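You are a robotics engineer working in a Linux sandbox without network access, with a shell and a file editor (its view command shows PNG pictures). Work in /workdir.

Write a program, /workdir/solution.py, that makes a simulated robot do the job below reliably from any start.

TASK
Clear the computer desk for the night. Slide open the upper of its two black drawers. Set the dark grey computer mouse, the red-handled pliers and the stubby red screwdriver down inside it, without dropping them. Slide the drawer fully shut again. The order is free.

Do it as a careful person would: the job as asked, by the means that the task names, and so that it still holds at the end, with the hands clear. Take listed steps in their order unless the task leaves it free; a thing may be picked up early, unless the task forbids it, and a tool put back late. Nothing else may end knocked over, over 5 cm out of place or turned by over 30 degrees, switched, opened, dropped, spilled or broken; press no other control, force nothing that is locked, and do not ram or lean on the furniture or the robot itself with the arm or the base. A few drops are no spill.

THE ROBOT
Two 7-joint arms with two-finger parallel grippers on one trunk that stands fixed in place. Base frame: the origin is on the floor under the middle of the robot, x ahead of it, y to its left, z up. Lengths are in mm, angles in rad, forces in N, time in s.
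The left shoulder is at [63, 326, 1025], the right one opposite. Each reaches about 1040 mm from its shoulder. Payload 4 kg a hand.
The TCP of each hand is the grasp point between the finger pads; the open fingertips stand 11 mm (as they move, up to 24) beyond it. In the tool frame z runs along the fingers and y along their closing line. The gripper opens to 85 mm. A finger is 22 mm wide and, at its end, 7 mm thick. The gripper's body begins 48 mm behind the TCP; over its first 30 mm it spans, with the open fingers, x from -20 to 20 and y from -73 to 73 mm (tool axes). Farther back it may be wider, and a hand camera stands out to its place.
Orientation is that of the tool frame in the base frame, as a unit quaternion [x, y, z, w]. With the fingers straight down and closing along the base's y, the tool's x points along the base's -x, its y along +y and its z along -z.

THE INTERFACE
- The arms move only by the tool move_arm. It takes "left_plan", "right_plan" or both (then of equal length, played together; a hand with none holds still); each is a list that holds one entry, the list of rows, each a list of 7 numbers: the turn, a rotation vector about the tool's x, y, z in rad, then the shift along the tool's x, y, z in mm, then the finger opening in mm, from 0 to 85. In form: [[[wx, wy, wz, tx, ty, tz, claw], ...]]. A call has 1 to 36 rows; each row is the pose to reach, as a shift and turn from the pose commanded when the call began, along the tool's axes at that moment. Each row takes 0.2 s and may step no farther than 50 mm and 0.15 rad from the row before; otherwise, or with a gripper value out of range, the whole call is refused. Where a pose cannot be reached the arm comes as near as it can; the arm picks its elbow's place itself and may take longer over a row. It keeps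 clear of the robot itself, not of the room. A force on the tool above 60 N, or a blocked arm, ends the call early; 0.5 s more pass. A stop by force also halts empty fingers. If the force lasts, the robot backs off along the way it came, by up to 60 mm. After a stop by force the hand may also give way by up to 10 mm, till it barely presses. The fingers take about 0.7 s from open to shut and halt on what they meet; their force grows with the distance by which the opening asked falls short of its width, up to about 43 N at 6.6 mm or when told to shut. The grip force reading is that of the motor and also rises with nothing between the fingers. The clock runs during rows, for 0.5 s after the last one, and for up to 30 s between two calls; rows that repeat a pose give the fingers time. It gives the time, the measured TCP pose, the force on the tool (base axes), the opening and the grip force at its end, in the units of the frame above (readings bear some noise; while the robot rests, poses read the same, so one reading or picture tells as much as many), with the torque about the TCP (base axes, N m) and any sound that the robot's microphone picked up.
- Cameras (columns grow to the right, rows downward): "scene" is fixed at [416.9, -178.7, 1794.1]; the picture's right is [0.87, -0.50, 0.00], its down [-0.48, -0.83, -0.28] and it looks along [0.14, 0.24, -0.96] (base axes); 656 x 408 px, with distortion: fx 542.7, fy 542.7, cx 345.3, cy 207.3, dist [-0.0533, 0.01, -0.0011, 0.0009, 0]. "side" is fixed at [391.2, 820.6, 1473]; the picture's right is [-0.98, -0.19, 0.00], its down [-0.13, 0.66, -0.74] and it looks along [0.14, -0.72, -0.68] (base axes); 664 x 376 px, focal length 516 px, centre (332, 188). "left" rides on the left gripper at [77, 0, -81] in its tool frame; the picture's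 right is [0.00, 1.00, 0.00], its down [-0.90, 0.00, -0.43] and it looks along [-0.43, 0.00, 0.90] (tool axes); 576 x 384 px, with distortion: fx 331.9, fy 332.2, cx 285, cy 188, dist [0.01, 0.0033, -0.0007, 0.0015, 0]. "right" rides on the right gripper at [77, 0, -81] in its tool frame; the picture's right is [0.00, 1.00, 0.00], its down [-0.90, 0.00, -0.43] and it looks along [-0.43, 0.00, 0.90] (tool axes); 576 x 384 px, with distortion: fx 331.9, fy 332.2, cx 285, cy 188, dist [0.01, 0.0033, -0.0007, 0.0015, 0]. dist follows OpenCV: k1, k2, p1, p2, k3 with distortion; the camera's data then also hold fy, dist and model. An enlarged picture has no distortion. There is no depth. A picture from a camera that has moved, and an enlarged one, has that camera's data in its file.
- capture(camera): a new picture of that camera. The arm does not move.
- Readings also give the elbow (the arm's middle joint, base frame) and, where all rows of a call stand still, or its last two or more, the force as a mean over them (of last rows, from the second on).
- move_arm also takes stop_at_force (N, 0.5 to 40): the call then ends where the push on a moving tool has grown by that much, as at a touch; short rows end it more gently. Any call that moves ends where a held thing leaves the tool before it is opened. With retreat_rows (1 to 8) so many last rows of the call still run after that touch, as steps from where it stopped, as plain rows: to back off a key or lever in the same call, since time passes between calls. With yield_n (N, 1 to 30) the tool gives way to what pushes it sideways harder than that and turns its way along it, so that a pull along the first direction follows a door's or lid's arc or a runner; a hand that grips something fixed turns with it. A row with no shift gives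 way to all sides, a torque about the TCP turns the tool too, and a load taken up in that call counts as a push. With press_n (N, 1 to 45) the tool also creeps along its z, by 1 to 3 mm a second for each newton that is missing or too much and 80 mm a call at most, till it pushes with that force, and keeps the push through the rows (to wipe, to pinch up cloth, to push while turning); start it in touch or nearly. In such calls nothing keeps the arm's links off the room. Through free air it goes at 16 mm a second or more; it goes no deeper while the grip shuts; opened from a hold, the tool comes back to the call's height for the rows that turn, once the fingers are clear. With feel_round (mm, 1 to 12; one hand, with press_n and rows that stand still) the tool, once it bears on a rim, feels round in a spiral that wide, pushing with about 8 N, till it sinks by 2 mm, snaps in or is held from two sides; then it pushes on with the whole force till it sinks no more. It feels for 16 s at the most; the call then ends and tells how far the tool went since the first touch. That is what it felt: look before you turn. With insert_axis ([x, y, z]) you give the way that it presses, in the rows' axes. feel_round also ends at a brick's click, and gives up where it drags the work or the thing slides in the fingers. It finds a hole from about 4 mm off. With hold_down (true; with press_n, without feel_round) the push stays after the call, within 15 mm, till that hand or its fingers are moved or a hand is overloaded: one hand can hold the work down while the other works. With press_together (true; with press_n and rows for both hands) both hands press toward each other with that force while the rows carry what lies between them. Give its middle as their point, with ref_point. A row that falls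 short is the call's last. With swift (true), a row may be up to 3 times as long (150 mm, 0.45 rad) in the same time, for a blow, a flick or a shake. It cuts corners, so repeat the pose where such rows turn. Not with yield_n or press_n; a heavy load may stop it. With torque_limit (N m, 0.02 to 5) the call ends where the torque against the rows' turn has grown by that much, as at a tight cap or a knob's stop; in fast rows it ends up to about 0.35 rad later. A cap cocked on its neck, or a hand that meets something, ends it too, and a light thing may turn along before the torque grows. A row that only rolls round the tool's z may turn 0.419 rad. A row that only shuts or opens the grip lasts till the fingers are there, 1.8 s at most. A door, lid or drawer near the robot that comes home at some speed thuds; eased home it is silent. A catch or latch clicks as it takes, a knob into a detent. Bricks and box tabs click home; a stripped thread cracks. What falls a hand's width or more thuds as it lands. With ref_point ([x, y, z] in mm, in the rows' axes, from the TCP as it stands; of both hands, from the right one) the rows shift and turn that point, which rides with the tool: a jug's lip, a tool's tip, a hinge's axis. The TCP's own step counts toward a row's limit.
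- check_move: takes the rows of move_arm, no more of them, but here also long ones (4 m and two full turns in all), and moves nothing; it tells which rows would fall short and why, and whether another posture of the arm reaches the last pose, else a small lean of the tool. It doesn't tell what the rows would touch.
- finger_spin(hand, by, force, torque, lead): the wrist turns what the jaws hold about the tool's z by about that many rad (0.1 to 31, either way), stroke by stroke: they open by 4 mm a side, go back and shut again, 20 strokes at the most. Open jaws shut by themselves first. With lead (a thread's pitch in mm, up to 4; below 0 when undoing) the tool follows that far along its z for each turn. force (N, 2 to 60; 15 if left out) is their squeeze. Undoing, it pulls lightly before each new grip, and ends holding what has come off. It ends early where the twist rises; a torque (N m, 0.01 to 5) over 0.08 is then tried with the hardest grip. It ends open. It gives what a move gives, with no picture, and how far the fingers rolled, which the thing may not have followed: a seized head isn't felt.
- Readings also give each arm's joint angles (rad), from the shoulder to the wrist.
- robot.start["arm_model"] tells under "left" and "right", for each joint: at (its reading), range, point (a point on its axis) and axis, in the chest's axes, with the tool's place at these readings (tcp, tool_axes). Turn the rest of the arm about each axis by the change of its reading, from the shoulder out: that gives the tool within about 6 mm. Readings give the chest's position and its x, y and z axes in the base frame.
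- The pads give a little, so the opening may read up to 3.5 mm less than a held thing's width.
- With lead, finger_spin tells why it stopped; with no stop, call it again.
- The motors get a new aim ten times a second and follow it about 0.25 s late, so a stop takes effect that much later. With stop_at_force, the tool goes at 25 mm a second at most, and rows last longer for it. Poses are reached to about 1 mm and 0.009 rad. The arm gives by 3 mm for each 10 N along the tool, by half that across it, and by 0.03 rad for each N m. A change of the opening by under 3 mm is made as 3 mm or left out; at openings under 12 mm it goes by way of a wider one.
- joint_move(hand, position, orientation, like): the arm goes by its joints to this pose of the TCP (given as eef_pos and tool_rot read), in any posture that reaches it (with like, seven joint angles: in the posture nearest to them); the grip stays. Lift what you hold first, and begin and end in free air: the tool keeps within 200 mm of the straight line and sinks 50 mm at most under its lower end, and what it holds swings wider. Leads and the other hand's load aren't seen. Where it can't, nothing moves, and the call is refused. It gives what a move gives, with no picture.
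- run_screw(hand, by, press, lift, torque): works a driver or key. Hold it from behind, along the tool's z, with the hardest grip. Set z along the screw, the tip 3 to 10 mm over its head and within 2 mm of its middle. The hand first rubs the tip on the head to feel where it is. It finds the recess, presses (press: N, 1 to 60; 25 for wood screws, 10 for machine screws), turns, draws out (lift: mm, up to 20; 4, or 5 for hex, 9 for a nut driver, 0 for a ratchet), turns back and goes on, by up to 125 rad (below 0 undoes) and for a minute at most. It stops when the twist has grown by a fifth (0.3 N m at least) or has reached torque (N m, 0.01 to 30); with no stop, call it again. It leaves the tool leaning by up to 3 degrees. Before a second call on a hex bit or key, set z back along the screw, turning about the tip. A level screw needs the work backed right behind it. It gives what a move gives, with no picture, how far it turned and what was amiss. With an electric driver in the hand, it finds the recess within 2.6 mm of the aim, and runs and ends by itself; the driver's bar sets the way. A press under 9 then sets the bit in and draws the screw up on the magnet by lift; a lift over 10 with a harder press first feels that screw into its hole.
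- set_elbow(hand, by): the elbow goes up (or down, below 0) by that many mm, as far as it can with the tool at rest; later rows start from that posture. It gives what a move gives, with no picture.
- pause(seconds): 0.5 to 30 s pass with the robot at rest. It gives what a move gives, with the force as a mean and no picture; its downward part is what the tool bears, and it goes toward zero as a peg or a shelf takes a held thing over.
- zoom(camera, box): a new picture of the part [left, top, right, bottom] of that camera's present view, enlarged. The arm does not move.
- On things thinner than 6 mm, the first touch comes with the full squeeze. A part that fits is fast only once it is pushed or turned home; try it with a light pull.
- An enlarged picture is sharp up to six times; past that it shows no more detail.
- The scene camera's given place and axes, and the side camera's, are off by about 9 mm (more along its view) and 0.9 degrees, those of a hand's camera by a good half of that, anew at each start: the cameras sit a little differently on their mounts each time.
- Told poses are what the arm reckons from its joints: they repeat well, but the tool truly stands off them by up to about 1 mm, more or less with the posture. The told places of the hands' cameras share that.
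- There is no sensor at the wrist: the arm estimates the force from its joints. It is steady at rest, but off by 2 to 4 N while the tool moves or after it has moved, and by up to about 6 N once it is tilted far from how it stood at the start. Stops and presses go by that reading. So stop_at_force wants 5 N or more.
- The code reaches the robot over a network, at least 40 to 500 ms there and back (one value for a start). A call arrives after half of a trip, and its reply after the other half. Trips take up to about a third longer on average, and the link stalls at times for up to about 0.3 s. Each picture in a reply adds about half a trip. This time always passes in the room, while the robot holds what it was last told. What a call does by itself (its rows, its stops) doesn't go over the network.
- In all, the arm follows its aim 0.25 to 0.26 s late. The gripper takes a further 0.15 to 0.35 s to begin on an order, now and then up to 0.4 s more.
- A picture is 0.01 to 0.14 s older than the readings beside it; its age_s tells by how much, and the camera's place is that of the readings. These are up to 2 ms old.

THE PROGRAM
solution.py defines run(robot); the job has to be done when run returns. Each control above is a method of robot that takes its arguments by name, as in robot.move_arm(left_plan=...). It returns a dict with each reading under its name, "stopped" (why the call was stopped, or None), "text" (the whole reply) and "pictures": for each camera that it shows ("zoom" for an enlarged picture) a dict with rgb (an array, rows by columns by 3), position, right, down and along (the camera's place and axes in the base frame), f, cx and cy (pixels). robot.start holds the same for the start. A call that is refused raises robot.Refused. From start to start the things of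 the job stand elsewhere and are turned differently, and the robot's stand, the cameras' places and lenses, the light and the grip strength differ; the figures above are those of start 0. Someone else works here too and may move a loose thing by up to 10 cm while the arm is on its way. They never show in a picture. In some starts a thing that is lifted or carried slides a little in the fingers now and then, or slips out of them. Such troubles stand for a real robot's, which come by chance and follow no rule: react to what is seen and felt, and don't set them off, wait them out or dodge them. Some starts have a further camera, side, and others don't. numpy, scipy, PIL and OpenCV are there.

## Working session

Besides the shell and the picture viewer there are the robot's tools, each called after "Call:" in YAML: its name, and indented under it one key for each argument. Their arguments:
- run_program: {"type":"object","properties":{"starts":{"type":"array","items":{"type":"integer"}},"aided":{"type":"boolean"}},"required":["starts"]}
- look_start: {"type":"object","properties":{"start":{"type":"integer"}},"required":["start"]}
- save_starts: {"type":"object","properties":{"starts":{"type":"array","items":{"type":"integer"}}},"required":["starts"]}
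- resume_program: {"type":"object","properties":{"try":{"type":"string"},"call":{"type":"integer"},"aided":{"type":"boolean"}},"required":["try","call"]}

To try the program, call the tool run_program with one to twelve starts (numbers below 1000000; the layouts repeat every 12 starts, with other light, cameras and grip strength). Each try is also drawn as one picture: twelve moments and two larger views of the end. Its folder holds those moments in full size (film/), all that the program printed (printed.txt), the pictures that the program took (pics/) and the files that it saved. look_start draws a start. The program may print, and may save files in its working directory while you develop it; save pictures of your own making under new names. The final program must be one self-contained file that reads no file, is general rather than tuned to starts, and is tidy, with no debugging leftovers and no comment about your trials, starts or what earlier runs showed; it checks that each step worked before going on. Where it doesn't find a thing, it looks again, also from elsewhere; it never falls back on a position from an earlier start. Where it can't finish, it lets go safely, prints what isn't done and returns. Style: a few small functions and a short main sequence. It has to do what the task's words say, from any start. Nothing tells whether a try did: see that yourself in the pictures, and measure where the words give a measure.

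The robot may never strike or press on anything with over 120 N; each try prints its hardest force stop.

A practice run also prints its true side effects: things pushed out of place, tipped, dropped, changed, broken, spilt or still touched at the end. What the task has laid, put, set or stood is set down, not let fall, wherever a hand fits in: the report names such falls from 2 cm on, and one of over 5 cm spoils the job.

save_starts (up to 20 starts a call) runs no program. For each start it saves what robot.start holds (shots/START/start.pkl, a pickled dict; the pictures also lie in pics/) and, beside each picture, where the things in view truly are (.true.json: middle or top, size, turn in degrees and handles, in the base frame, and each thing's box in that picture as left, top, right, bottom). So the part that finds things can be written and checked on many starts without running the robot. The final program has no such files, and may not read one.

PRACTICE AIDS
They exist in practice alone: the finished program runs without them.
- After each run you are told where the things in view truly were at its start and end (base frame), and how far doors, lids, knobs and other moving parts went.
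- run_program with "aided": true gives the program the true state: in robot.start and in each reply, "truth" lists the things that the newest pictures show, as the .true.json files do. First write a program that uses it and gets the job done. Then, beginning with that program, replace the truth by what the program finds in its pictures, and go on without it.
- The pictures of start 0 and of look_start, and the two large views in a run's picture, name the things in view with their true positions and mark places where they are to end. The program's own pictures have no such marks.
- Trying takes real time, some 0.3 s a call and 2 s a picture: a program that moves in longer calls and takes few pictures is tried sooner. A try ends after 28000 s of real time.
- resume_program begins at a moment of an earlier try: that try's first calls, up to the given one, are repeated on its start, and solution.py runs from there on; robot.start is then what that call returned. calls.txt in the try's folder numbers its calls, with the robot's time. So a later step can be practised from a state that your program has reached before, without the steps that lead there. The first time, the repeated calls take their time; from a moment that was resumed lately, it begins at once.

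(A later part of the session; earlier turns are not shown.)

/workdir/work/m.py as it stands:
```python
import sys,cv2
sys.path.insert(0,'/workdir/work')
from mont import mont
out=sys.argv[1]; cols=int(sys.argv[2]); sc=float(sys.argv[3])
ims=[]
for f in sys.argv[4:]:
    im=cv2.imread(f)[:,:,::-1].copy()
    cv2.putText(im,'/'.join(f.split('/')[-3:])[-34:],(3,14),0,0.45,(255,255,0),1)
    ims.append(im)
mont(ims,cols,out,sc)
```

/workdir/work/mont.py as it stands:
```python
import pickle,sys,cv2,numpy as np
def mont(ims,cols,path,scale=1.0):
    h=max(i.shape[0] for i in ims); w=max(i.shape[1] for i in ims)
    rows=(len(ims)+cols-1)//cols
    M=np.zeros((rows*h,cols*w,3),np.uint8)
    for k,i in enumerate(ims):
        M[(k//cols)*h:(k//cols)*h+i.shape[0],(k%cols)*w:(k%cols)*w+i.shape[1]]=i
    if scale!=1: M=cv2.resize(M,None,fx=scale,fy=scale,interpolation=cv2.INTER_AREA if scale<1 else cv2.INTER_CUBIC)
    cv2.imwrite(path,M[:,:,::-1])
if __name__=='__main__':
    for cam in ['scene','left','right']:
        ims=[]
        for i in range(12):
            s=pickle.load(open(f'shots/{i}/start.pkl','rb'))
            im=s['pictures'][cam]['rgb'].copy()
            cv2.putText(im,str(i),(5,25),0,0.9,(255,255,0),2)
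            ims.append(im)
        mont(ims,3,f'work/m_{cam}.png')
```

```bash
cd /workdir && ls runs/ runs/008_start0 runs/008_start0/pics && cut -c1-230 runs/008_start0/printed.txt
```

```text
runs/:
002_start0
003_start0
004_start0
008_start0

runs/008_start0:
c005_left.pkl
c031_right.pkl
c037_left.pkl
c039_left.pkl
c045_left.pkl
c049_left.pkl
c052_left.pkl
c057_left.pkl
c060_left.pkl
c062_left.pkl
c068_left.pkl
c072_left.pkl
c075_left.pkl
c080_left.pkl
c086_right.pkl
c088_right.pkl
c094_right.pkl
c098_right.pkl
c101_right.pkl
c106_right.pkl
c133_right.pkl
calls.txt
film
film.png
pics
printed.txt
solution.py

runs/008_start0/pics:
000_left.json
000_left.png
000_right.json
000_right.png
000_scene.json
000_scene.png
000_side.json
000_side.png
007_left.json
007_left.png
043_right.json
043_right.png
051_left.json
051_left.png
053_left.json
053_left.png
061_left.json
061_left.png
066_left.json
066_left.png
070_left.json
070_left.png
076_left.json
076_left.png
079_left.json
079_left.png
082_left.json
082_left.png
089_left.json
089_left.png
094_left.json
094_left.png
097_left.json
097_left.png
103_left.json
103_left.png
110_right.json
110_right.png
113_right.json
113_right.png
120_right.json
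120_right.png
125_right.json
125_right.png
128_right.json
128_right.png
133_right.json
133_right.png
164_right.json
164_right.png
mount left [-1.81 -1.   -1.42]
mount right [ 4.15  0.75 -5.22]
  #1 join l t=8 p=[512, 521, 1025] F=[0.6, -2.0, 0.0] w=85.2 g=0.0 q=[-0.2, 0.2, 0.3, 1.8, -0.1, 0.8, 0.1]   
  #2 join r t=16 p=[512, -521, 1025] F=[0.1, 0.9, 0.3] w=85.2 g=0.1 q=[-0.3, 0.2, 0.2, 1.8, -0.1, 0.8, 0.1]   
  #4 move l t=20 p=[554, 68, 1042] F=[1.8, -1.7, -1.0] w=85.2 g=0.0 q=[1.1, 0.3, 0.4, 1.9, 1.1, 0.5, -1.7]   
  #5 capture {'camera': 'left'}
desk [743.4  107.15   0.  ] [729.72 157.97   0.02] 0.7410999644886364 [731.58  95.9    0.02] 0.812931478023529
find pliers [874.66 100.9    0.01] 0.8074840545654297 [1113.82  132.42    0.06] 0.3716166019439697
find mouse [820.98  20.83   6.3 ] 0.8061251640319824 [1011.03  111.16    3.81] 0.5777514775594076
find screwdriver [903.05 -51.88   2.89] 0.5491002400716146 [1091.05  112.3     3.83] 0.39773054476137515
  #7 move l t=27 p=[670, 98, 592] F=[-0.5, -3.1, 0.7] w=85.2 g=0.0 q=[1.1, 2.0, 0.6, 1.5, 2.1, 1.1, -2.1]   
  #8 move l t=29 p=[670, 98, 591] F=[-0.4, -3.0, 1.0] w=39.1 g=0.1 q=[1.1, 2.0, 0.6, 1.5, 2.1, 1.1, -2.1]   
  #9 move l t=30 p=[703, 99, 589] F=[-2.0, -3.4, -0.2] w=39.1 g=0.0 q=[1.0, 2.0, 0.6, 1.4, 2.2, 1.1, -2.1]   
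  #10 move l t=33 p=[726, 96, 588] F=[-0.6, -2.8, 0.5] w=39.1 g=0.0 q=[1.0, 2.0, 0.7, 1.3, 2.2, 1.0, -2.1] {'stop_at_force': 7} stopped in row 11 (left hand): the force on the tool changed by as much as was asked; the commanded po
touch [ 0.35 -0.23  1.43]
  #11 move l t=34 p=[724, 96, 588] F=[0.6, -2.5, 0.7] w=39.1 g=0.1 q=[1.0, 2.0, 0.7, 1.3, 2.2, 1.1, -2.1]   
  #12 move l t=36 p=[724, 96, 589] F=[0.5, -1.1, 3.9] w=14.9 g=42.8 q=[1.0, 2.0, 0.7, 1.3, 2.1, 1.1, -2.1]   
  #13 move l t=38 p=[584, 93, 589] F=[2.8, -2.6, 0.9] w=14.9 g=43.1 q=[1.2, 1.9, 0.5, 1.6, 2.0, 1.3, -2.2] {'yield_n': 10}  
opening 139.7241925182686 14.9
  #14 move l t=40 p=[583, 94, 588] F=[-1.4, -0.8, 0.1] w=39.1 g=0.0 q=[1.2, 1.9, 0.5, 1.6, 2.0, 1.3, -2.2]   
  #15 move l t=42 p=[529, 98, 592] F=[-0.2, -1.8, -0.4] w=39.1 g=0.0 q=[1.2, 1.9, 0.2, 1.7, 2.1, 1.5, -2.1]   
  #16 move l t=44 p=[529, 98, 592] F=[-0.3, -2.0, -0.4] w=84.7 g=0.0 q=[1.2, 1.9, 0.2, 1.7, 2.1, 1.5, -2.1]   
  #17 move l t=47 p=[529, 99, 930] F=[-0.7, -1.1, -1.1] w=84.7 g=0.0 q=[1.2, 1.0, 0.4, 2.4, 2.3, 1.4, -2.0]   
  #18 join l t=55 p=[511, 521, 1025] F=[0.3, -1.9, -1.4] w=84.7 g=0.0 q=[-0.2, 0.2, 0.2, 1.8, -0.1, 0.8, 0.1]   
  #20 move r t=60 p=[622, 64, 768] F=[-0.6, -0.2, 3.4] w=85.2 g=0.1 q=[0.5, 1.2, -0.3, 0.7, 0.3, 1.2, 0.9]   
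  #21 move r t=62 p=[622, 64, 769] F=[-0.6, -0.2, 3.5] w=42.0 g=0.0 q=[0.5, 1.2, -0.3, 0.7, 0.3, 1.2, 0.9]   
  #22 move r t=63 p=[623, 64, 736] F=[0.2, 2.4, 3.3] w=42.0 g=0.0 q=[0.5, 1.3, -0.3, 0.7, 0.3, 1.2, 0.8]   
  #23 move r t=66 p=[623, 63, 714] F=[-0.3, 0.9, 2.2] w=42.0 g=0.1 q=[0.5, 1.3, -0.3, 0.7, 0.3, 1.2, 0.9] {'stop_at_force': 8}  
  #24 move r t=68 p=[623, 64, 713] F=[-2.2, -0.5, 2.9] w=16.1 g=42.4 q=[0.5, 1.3, -0.3, 0.7, 0.3, 1.2, 0.9]   
  #25 move r t=71 p=[416, 60, 713] F=[2.8, 3.2, 2.4] w=16.1 g=42.9 q=[0.7, 1.0, -0.3, 1.6, 0.4, 0.7, 0.5] {'yield_n': 10}  
opening 346.364704552592 16.1
  #26 move r t=73 p=[413, 59, 713] F=[-0.5, 1.8, 1.6] w=41.5 g=0.1 q=[0.7, 1.0, -0.3, 1.6, 0.3, 0.7, 0.5]   
  #27 move r t=74 p=[413, 59, 769] F=[1.9, 1.9, -0.6] w=41.5 g=0.1 q=[0.7, 0.9, -0.3, 1.5, 0.3, 0.8, 0.5]   
  #28 move r t=76 p=[414, 59, 769] F=[1.4, 1.6, 0.0] w=85.2 g=0.1 q=[0.7, 0.9, -0.3, 1.5, 0.3, 0.8, 0.5]   
  #30 move r t=81 p=[542, 53, 1040] F=[-3.3, -0.1, 2.9] w=85.2 g=0.0 q=[1.6, 0.6, 0.9, 1.7, 0.4, 0.5, -1.2]   
  #31 capture {'camera': 'right'}
find pliers [873.52 103.18   0.01] 0.7788579940795899 [869.47  60.     3.73] 0.20975160598754883
find mouse [822.06  22.58   6.33] 0.7811148961385092 [510.3  182.15   0.41] 0.4025099734042553
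find screwdriver [906.3  -50.02   2.85] 0.5362811265168367 [569.96 202.4    0.25] 0.2704820456328215
  #33 move r t=89 p=[509, -521, 1023] F=[0.6, 1.2, 0.7] w=85.2 g=0.1 q=[0.3, 0.3, 0.9, 1.8, -0.4, 0.8, 0.4]   
  #34 join r t=92 p=[511, -521, 1025] F=[-2.5, 1.5, 2.0] w=85.2 g=0.1 q=[-0.2, 0.2, 0.2, 1.8, -0.1, 0.8, 0.1]   
  #36 move l t=96 p=[814, 104, 898] F=[1.4, -0.6, 0.8] w=84.7 g=0.1 q=[0.4, 1.0, 0.1, 0.8, 0.1, 0.9, -0.4]   
plan pliers left 1.2736485541012628 21 [ 0.45 -0.   -0.89] [[  0.37   0.27  -0.89]
 [308.34  88.79 499.34]]
  #37 capture {'camera': 'left'}
relocate pliers [873.22 100.33   0.01] 0.9080535888671875
  #38 move l t=98 p=[844, 100, 836] F=[0.7, -1.6, -0.7] w=84.7 g=0.0 q=[0.4, 1.1, 0.1, 0.7, 0.1, 0.8, -0.4]   
  #39 capture {'camera': 'left'}
relocate pliers [873.22 100.63   0.02] 0.8746880292892456
  #40 move l t=101 p=[844, 100, 836] F=[0.7, -1.7, -0.6] w=44.9 g=0.0 q=[0.4, 1.1, 0.1, 0.7, 0.1, 0.8, -0.4]   
  #41 move l t=102 p=[856, 100, 813] F=[0.0, -0.4, 0.6] w=44.9 g=0.1 q=[0.4, 1.2, 0.1, 0.6, 0.1, 0.9, -0.4]   
  #42 move l t=105 p=[872, 100, 783] F=[0.2, -0.4, 0.2] w=44.9 g=0.1 q=[0.4, 1.3, 0.1, 0.5, 0.1, 0.9, -0.4] {'stop_at_force': 8}  
  #43 move l t=107 p=[872, 100, 783] F=[0.9, -1.1, 0.1] w=22.1 g=42.8 q=[0.4, 1.3, 0.1, 0.5, 0.1, 0.9, -0.4]   
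  #44 move l t=108 p=[871, 101, 844] F=[0.1, -1.9, -2.9] w=22.1 g=43.3 q=[0.4, 1.2, 0.1, 0.5, 0.1, 1.0, -0.4]   
  #45 capture {'camera': 'left'}
  #46 move l t=112 p=[588, 182, 845] F=[1.6, -1.0, -1.9] w=22.1 g=42.7 q=[0.9, 0.7, 0.6, 1.7, 0.1, 0.5, -1.2]   
  #47 move l t=115 p=[674, 184, 559] F=[-0.8, -0.5, -1.0] w=22.1 g=43.1 q=[0.7, 1.4, 0.5, 1.3, -0.0, 0.3, -1.2]   
  #48 move l t=120 p=[691, 185, 504] F=[0.7, -0.9, 1.0] w=22.1 g=42.6 q=[0.6, 1.5, 0.5, 1.2, -0.1, 0.3, -1.3] {'stop_at_force': 6} stopped in row 22 (left hand): the force on the tool changed by as much as was asked; the commanded
touch 17.13809051706131 22.1 4.559088337490721
  #49 capture {'camera': 'left'}
  #50 move l t=122 p=[691, 184, 504] F=[0.5, -0.8, 0.0] w=44.4 g=0.0 q=[0.7, 1.5, 0.5, 1.2, -0.1, 0.3, -1.3]   
  #51 move l t=123 p=[674, 184, 559] F=[0.4, -2.4, 0.1] w=44.4 g=0.1 q=[0.7, 1.4, 0.5, 1.3, -0.0, 0.3, -1.2]   
  #52 capture {'camera': 'left'}
  #53 move l t=126 p=[589, 182, 844] F=[0.8, -0.8, -0.9] w=44.4 g=0.2 q=[0.9, 0.7, 0.6, 1.7, 0.0, 0.5, -1.1]   
  #54 move l t=128 p=[589, 182, 844] F=[1.0, -0.9, -0.9] w=85.2 g=0.0 q=[0.9, 0.7, 0.6, 1.7, 0.0, 0.5, -1.1]   
  #56 move l t=131 p=[542, 51, 1039] F=[1.8, -1.1, 0.6] w=85.2 g=0.1 q=[1.6, 0.4, 1.1, 1.9, 0.6, 0.4, -1.2]   
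  #57 capture {'camera': 'left'}
find pliers [889.74  31.16   1.16] 0.18311961889266967 [695.97 188.     0.64] 0.77157564163208
find mouse [820.98  21.13   6.3 ] 0.7784123420715332 [622.37 146.42   3.4 ] 0.5876780351003011
find screwdriver [903.41 -51.99   2.89] 0.541624351784035 [677.31 175.02   0.61] 0.6018661216453269
  #59 move l t=137 p=[759, 20, 900] F=[-0.9, -2.6, -0.4] w=85.2 g=0.1 q=[0.6, 1.0, 0.2, 0.9, 0.0, 0.9, -0.5]   
plan mouse left 1.0241556778080383 54 [ 0.41 -0.   -0.91] [[  0.2   -0.35  -0.91]
 [151.48 -82.17 497.7 ]]
  #60 capture {'camera': 'left'}
relocate mouse [820.38  19.88   6.27] 0.9355323314666748
  #61 move l t=138 p=[786, 20, 835] F=[0.4, -1.5, -0.5] w=85.2 g=0.0 q=[0.5, 1.1, 0.2, 0.8, 0.0, 0.9, -0.5]   
  #62 capture {'camera': 'left'}
relocate mouse [820.08  19.88   6.27] 0.9462477366129557
  #63 move l t=140 p=[787, 21, 835] F=[0.1, -1.8, -0.6] w=78.5 g=0.1 q=[0.5, 1.1, 0.2, 0.8, 0.0, 0.9, -0.5]   
  #64 move l t=141 p=[798, 20, 815] F=[-0.8, -0.3, 1.4] w=78.5 g=0.1 q=[0.5, 1.2, 0.2, 0.7, 0.0, 0.9, -0.5]   
  #65 move l t=144 p=[810, 19, 778] F=[1.6, -1.5, 1.7] w=78.5 g=0.1 q=[0.5, 1.2, 0.2, 0.7, 0.0, 0.9, -0.5] {'stop_at_force': 8}  
  #66 move l t=147 p=[809, 19, 779] F=[1.4, -1.3, 1.7] w=53.5 g=43.0 q=[0.5, 1.2, 0.2, 0.7, 0.0, 0.9, -0.5]   
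  #67 move l t=148 p=[812, 20, 843] F=[0.7, -0.8, -1.7] w=54.0 g=42.7 q=[0.5, 1.2, 0.2, 0.6, 0.0, 1.0, -0.5]   
  #68 capture {'camera': 'left'}
  #69 move l t=152 p=[538, 10, 842] F=[0.4, -0.5, -1.0] w=54.0 g=42.6 q=[0.2, 0.7, -0.4, 1.8, 0.1, 0.4, 0.4]   
  #70 move l t=155 p=[538, 10, 558] F=[-0.3, -2.5, 1.3] w=54.0 g=43.0 q=[0.3, 1.3, -0.2, 1.7, 0.2, -0.1, 0.5]   
  #71 move l t=160 p=[539, 10, 509] F=[-0.7, -1.5, 0.9] w=54.0 g=42.8 q=[0.3, 1.4, -0.2, 1.6, 0.2, -0.2, 0.5] {'stop_at_force': 6} stopped in row 20 (left hand): the force on the tool changed by as much as was asked; the commanded
touch 23.00366497968319 54.0 10.99867750457122
  #72 capture {'camera': 'left'}
  #73 move l t=161 p=[538, 10, 508] F=[-0.2, -1.5, 0.6] w=78.0 g=0.1 q=[0.3, 1.4, -0.2, 1.6, 0.2, -0.2, 0.5]   
  #74 move l t=163 p=[538, 10, 558] F=[-0.1, -2.1, -0.6] w=78.0 g=0.1 q=[0.3, 1.3, -0.2, 1.7, 0.2, -0.1, 0.5]   
  #75 capture {'camera': 'left'}
  #76 move l t=166 p=[538, 10, 842] F=[2.1, -1.5, -0.8] w=78.0 g=0.0 q=[0.2, 0.7, -0.4, 1.7, 0.2, 0.4, 0.4]   
  #77 move l t=168 p=[539, 10, 843] F=[1.9, -1.5, -0.8] w=85.2 g=0.0 q=[0.2, 0.7, -0.4, 1.7, 0.2, 0.4, 0.4]   
  #79 move l t=171 p=[542, 53, 1040] F=[-0.1, -2.1, 1.8] w=85.2 g=0.1 q=[1.7, 0.5, 1.2, 1.9, 0.2, 0.3, -0.9]   
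  #80 capture {'camera': 'left'}
find pliers [915.51  57.82   0.96] 0.17823024988174438 [695.44 187.77   0.63] 0.7788604736328125
find mouse [860.1  239.79   4.39] 0.4601956208546956 [622.37 146.42   3.41] 0.6041970252990723
find screwdriver [902.16 -52.35   2.87] 0.538548434222186 [677.78 174.77   0.66] 0.5981313917371962
  #82 move l t=178 p=[513, 522, 1026] F=[1.0, -1.4, 0.5] w=85.2 g=0.0 q=[0.4, 0.3, 1.0, 1.8, -0.4, 0.8, 0.4]   
  #83 join l t=180 p=[511, 521, 1025] F=[0.5, -0.9, -0.6] w=85.2 g=0.1 q=[-0.2, 0.2, 0.2, 1.8, -0.1, 0.8, 0.1]   
  #85 move r t=186 p=[823, -42, 874] F=[-0.8, -1.8, 2.2] w=85.2 g=0.1 q=[0.8, 1.1, 0.5, 1.1, 0.1, 0.5, -1.0]   
plan screwdriver right 1.0673100512919182 35 [-0.71 -0.07 -0.7 ] [[  0.71  -0.    -0.71]
 [367.2  -30.   499.35]]
  #86 capture {'camera': 'right'}
relocate screwdriver [898.71 -50.15   2.93] 0.8956461305971499
  #87 move r t=187 p=[869, -49, 824] F=[-3.1, 2.5, 1.7] w=85.2 g=0.3 q=[0.6, 1.2, 0.5, 0.9, 0.1, 0.4, -1.0]   
  #88 capture {'camera': 'right'}
relocate screwdriver [896.81 -50.8    2.95] 0.9493447762948496
  #89 move r t=190 p=[869, -49, 824] F=[-3.1, 2.3, 1.7] w=55.9 g=0.1 q=[0.6, 1.2, 0.5, 0.9, 0.1, 0.4, -0.9]   
  #90 move r t=191 p=[885, -51, 808] F=[-4.1, -0.3, 1.3] w=55.9 g=0.1 q=[0.6, 1.2, 0.4, 0.8, 0.1, 0.4, -0.9]   
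  #91 move r t=195 p=[909, -56, 781] F=[-1.8, -0.6, 1.5] w=55.9 g=0.0 q=[0.6, 1.3, 0.4, 0.7, 0.1, 0.5, -0.9] {'stop_at_force': 8}  
  #92 move r t=197 p=[910, -56, 782] F=[-1.8, -0.6, 3.1] w=35.3 g=42.9 q=[0.6, 1.3, 0.4, 0.7, 0.1, 0.5, -0.9]   
  #93 move r t=198 p=[909, -55, 844] F=[-3.0, 0.6, 0.8] w=35.3 g=42.8 q=[0.5, 1.2, 0.4, 0.7, 0.1, 0.6, -0.9]   
  #94 capture {'camera': 'right'}
  #95 move r t=203 p=[546, 62, 845] F=[-2.8, 1.0, 2.1] w=35.3 g=42.5 q=[1.5, 0.9, 0.8, 1.8, 0.1, 0.2, -1.1]   
  #96 move r t=206 p=[717, 66, 559] F=[-2.5, 1.5, 2.1] w=35.3 g=42.7 q=[1.1, 1.6, 0.7, 1.1, -0.0, 0.1, -1.2]   
  #97 move r t=212 p=[755, 67, 498] F=[-1.1, 0.5, 3.7] w=35.3 g=43.0 q=[0.9, 1.8, 0.7, 0.7, 0.1, 0.2, -1.3] {'stop_at_force': 6} stopped in row 26 (right hand): the force on the tool changed by as much as was asked; the commanded 
touch 12.161426898366225 35.3 -0.9538351117170123
  #98 capture {'camera': 'right'}
  #99 move r t=214 p=[754, 67, 499] F=[-2.0, 0.9, 3.1] w=55.9 g=0.1 q=[0.9, 1.8, 0.7, 0.7, 0.1, 0.2, -1.3]   
  #100 move r t=216 p=[717, 66, 559] F=[-2.6, -0.4, 2.3] w=55.9 g=0.0 q=[1.0, 1.6, 0.7, 1.1, 0.1, 0.1, -1.3]   
  #101 capture {'camera': 'right'}
  #102 move r t=219 p=[546, 61, 844] F=[-1.9, 1.0, 2.2] w=55.9 g=0.1 q=[1.5, 0.9, 0.8, 1.8, 0.1, 0.1, -1.1]   
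  #103 move r t=221 p=[546, 61, 844] F=[-1.9, 1.0, 2.2] w=85.2 g=0.1 q=[1.5, 0.9, 0.8, 1.8, 0.1, 0.2, -1.1]   
  #105 move r t=223 p=[543, 52, 1040] F=[-1.9, 0.8, 1.9] w=85.2 g=0.0 q=[1.6, 0.6, 1.0, 1.7, 0.3, 0.5, -1.1]   
  #106 capture {'camera': 'right'}
find pliers [775.76  77.76   6.  ] 0.13101534843444823 [696.94 188.97   0.64] 0.7903292655944825
find mouse [959.59 474.5    1.61] 0.4965320229530334 [632.09 152.42   3.34] 0.606711188952128
find screwdriver [912.96  80.93   4.09] 0.2708345342565466 [678.56 175.55   0.67] 0.6296229892306857
  #108 move r t=230 p=[417, 58, 770] F=[-0.3, 1.9, 1.5] w=85.2 g=0.1 q=[0.7, 0.9, -0.2, 1.5, 0.3, 0.8, 0.6]   
  #109 move r t=232 p=[416, 59, 770] F=[-0.3, 1.9, 1.5] w=42.5 g=0.0 q=[0.7, 0.9, -0.2, 1.5, 0.3, 0.8, 0.6]   
  #110 move r t=233 p=[416, 60, 736] F=[-0.5, 2.0, 0.3] w=42.5 g=0.0 q=[0.7, 0.9, -0.2, 1.6, 0.3, 0.7, 0.5]   
  #111 move r t=235 p=[417, 60, 714] F=[-2.8, 1.2, 1.8] w=42.5 g=0.0 q=[0.7, 1.0, -0.2, 1.6, 0.3, 0.7, 0.5] {'stop_at_force': 8}  
  #112 move r t=237 p=[417, 60, 714] F=[-3.3, 1.6, 1.7] w=16.1 g=42.7 q=[0.7, 1.0, -0.2, 1.6, 0.3, 0.7, 0.5]   
  #113 move r t=241 p=[623, 64, 714] F=[-3.8, 2.6, 0.5] w=16.1 g=43.4 q=[0.5, 1.3, -0.3, 0.7, 0.3, 1.2, 0.9] {'yield_n': 10}  
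opening 140.13155241668318 16.1
  #114 move r t=243 p=[624, 63, 714] F=[-0.9, 0.0, 0.7] w=41.5 g=0.0 q=[0.5, 1.3, -0.3, 0.7, 0.3, 1.2, 0.9]   
  #115 move r t=244 p=[624, 64, 770] F=[-0.1, 0.2, -0.2] w=41.5 g=0.1 q=[0.5, 1.2, -0.3, 0.7, 0.3, 1.3, 0.9]   
  #116 move r t=246 p=[624, 63, 769] F=[1.7, 1.9, -0.1] w=85.2 g=0.0 q=[0.5, 1.2, -0.3, 0.7, 0.3, 1.3, 0.9]   
  #118 move r t=247 p=[624, 63, 801] F=[-0.1, 2.1, 2.6] w=85.2 g=0.1 q=[0.5, 1.2, -0.3, 0.6, 0.3, 1.3, 0.9]   
  #119 move r t=254 p=[532, 73, 800] F=[-4.2, 0.2, 1.4] w=85.2 g=0.1 q=[0.2, 2.1, -1.3, 2.0, 0.5, -1.9, -0.1]   
  #120 move r t=256 p=[532, 73, 591] F=[-3.7, -0.5, 0.8] w=85.2 g=0.1 q=[0.3, 2.2, -0.9, 1.5, 0.4, -1.8, -0.7]   
  #121 move r t=258 p=[532, 72, 591] F=[-3.3, -0.1, 0.9] w=38.9 g=0.1 q=[0.3, 2.2, -0.9, 1.5, 0.4, -1.8, -0.6]   
  #122 move r t=259 p=[563, 84, 589] F=[-4.0, 0.3, 2.5] w=38.9 g=0.0 q=[0.3, 2.1, -0.9, 1.4, 0.4, -1.7, -0.7]   
  #123 move r t=262 p=[589, 92, 586] F=[-6.3, 2.1, 2.0] w=38.9 g=0.1 q=[0.3, 2.1, -0.8, 1.3, 0.3, -1.7, -0.8] {'stop_at_force': 7} stopped in row 12 (right hand): the force on the tool changed by as much as was asked; the commande
touch [0.54 0.71 5.26]
  #124 move r t=263 p=[586, 91, 587] F=[-5.1, 3.4, 0.7] w=38.9 g=0.1 q=[0.3, 2.1, -0.8, 1.3, 0.3, -1.7, -0.8]   
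  #125 move r t=265 p=[586, 92, 589] F=[-4.5, 3.0, 4.0] w=14.9 g=42.6 q=[0.3, 2.1, -0.8, 1.3, 0.3, -1.7, -0.8]   
  #126 move r t=268 p=[715, 94, 589] F=[-5.1, -0.8, 5.7] w=14.9 g=43.1 q=[0.3, 2.0, -0.8, 1.0, 0.3, -1.3, -0.9] {'yield_n': 10}  
  #127 move r t=270 p=[722, 94, 589] F=[-5.3, -0.7, 3.1] w=14.9 g=42.9 q=[0.3, 2.0, -0.8, 1.0, 0.3, -1.3, -0.9] {'stop_at_force': 15} stopped in row 6 (right hand): the force on the tool changed by as much as was asked; the comman
opening 4.510367180929251 14.9
  #128 move r t=272 p=[722, 94, 589] F=[-5.0, -0.4, 2.9] w=39.1 g=0.0 q=[0.3, 2.0, -0.8, 1.0, 0.3, -1.3, -0.9]   
  #129 move r t=273 p=[671, 74, 593] F=[-5.9, 1.8, 3.0] w=39.1 g=0.0 q=[0.3, 2.0, -0.8, 1.2, 0.3, -1.5, -0.9]   
  #130 move r t=275 p=[670, 76, 592] F=[-6.4, 1.4, 3.1] w=84.7 g=0.1 q=[0.3, 2.0, -0.8, 1.2, 0.3, -1.5, -0.9]   
  #132 move r t=279 p=[543, 53, 1041] F=[-2.1, -0.5, 1.6] w=84.7 g=0.0 q=[0.4, 0.6, -0.9, 1.6, -1.7, -1.2, 1.3]   
  #133 capture {'camera': 'right'}
shut [[0. 0. 0.]] 0.793510913848877
  #135 move r t=284 p=[510, -521, 1027] F=[-1.7, 1.2, 0.3] w=84.7 g=0.1 q=[-1.3, 0.5, -1.3, 1.8, -2.4, -0.9, 2.5]   
  #136 join r t=294 p=[511, -521, 1025] F=[-1.8, 0.7, 0.5] w=84.7 g=0.1 q=[-0.2, 0.2, 0.2, 1.8, -0.1, 0.8, 0.1]   
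cpu 17.464839754
```

View /workdir/runs/008_start0/film.png

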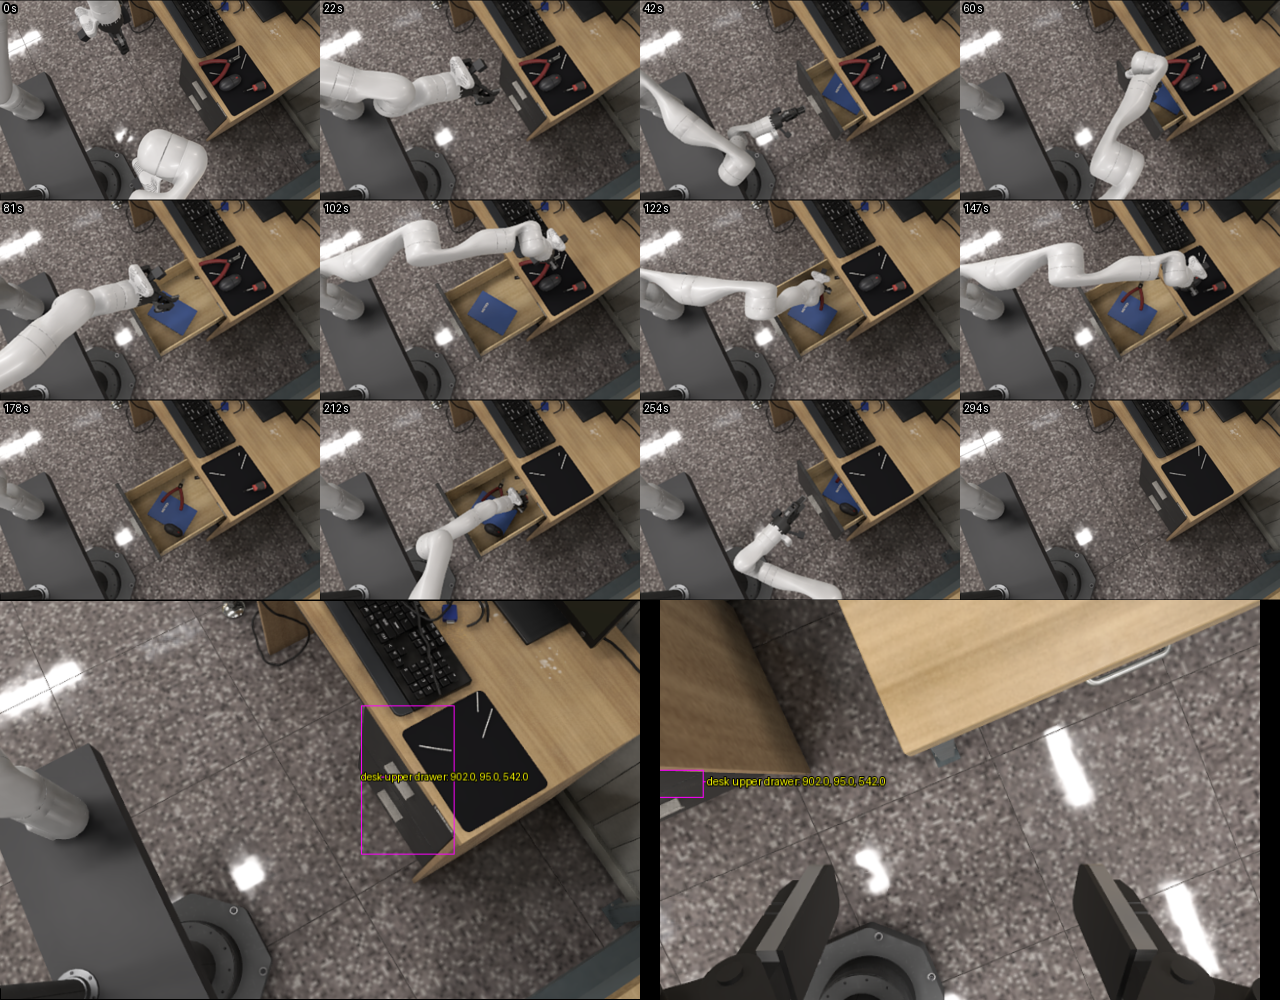

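```bash
cd /workdir && P=runs/008_start0/pics; python3 work/m.py work/v.png 4 0.62 $P/007_left.png $P/043_right.png $P/051_left.png $P/053_left.png $P/061_left.png $P/066_left.png $P/070_left.png $P/076_left.png $P/079_left.png $P/082_left.png $P/089_left.png $P/094_left.png $P/097_left.png $P/103_left.png $P/110_right.png $P/113_right.png $P/120_right.png $P/125_right.png $P/128_right.png $P/133_right.png; python3 work/m.py work/v2.png 2 1.2 $P/043_right.png $P/133_right.png $P/103_left.png $P/164_right.png; head -20 runs/008_start0/calls.txt
```

```text
1 8.3 s joint_move
2 16.0 s joint_move
3 16.1 s check_move
4 20.1 s move_arm
5 20.2 s capture
6 22.5 s check_move
7 27.1 s move_arm
8 29.1 s move_arm
9 30.1 s move_arm
10 32.8 s move_arm
11 33.6 s move_arm
12 35.6 s move_arm
13 38.4 s move_arm
14 40.1 s move_arm
15 41.7 s move_arm
16 43.7 s move_arm
17 47.0 s move_arm
18 54.7 s joint_move
19 54.8 s check_move
20 60.2 s move_arm
```

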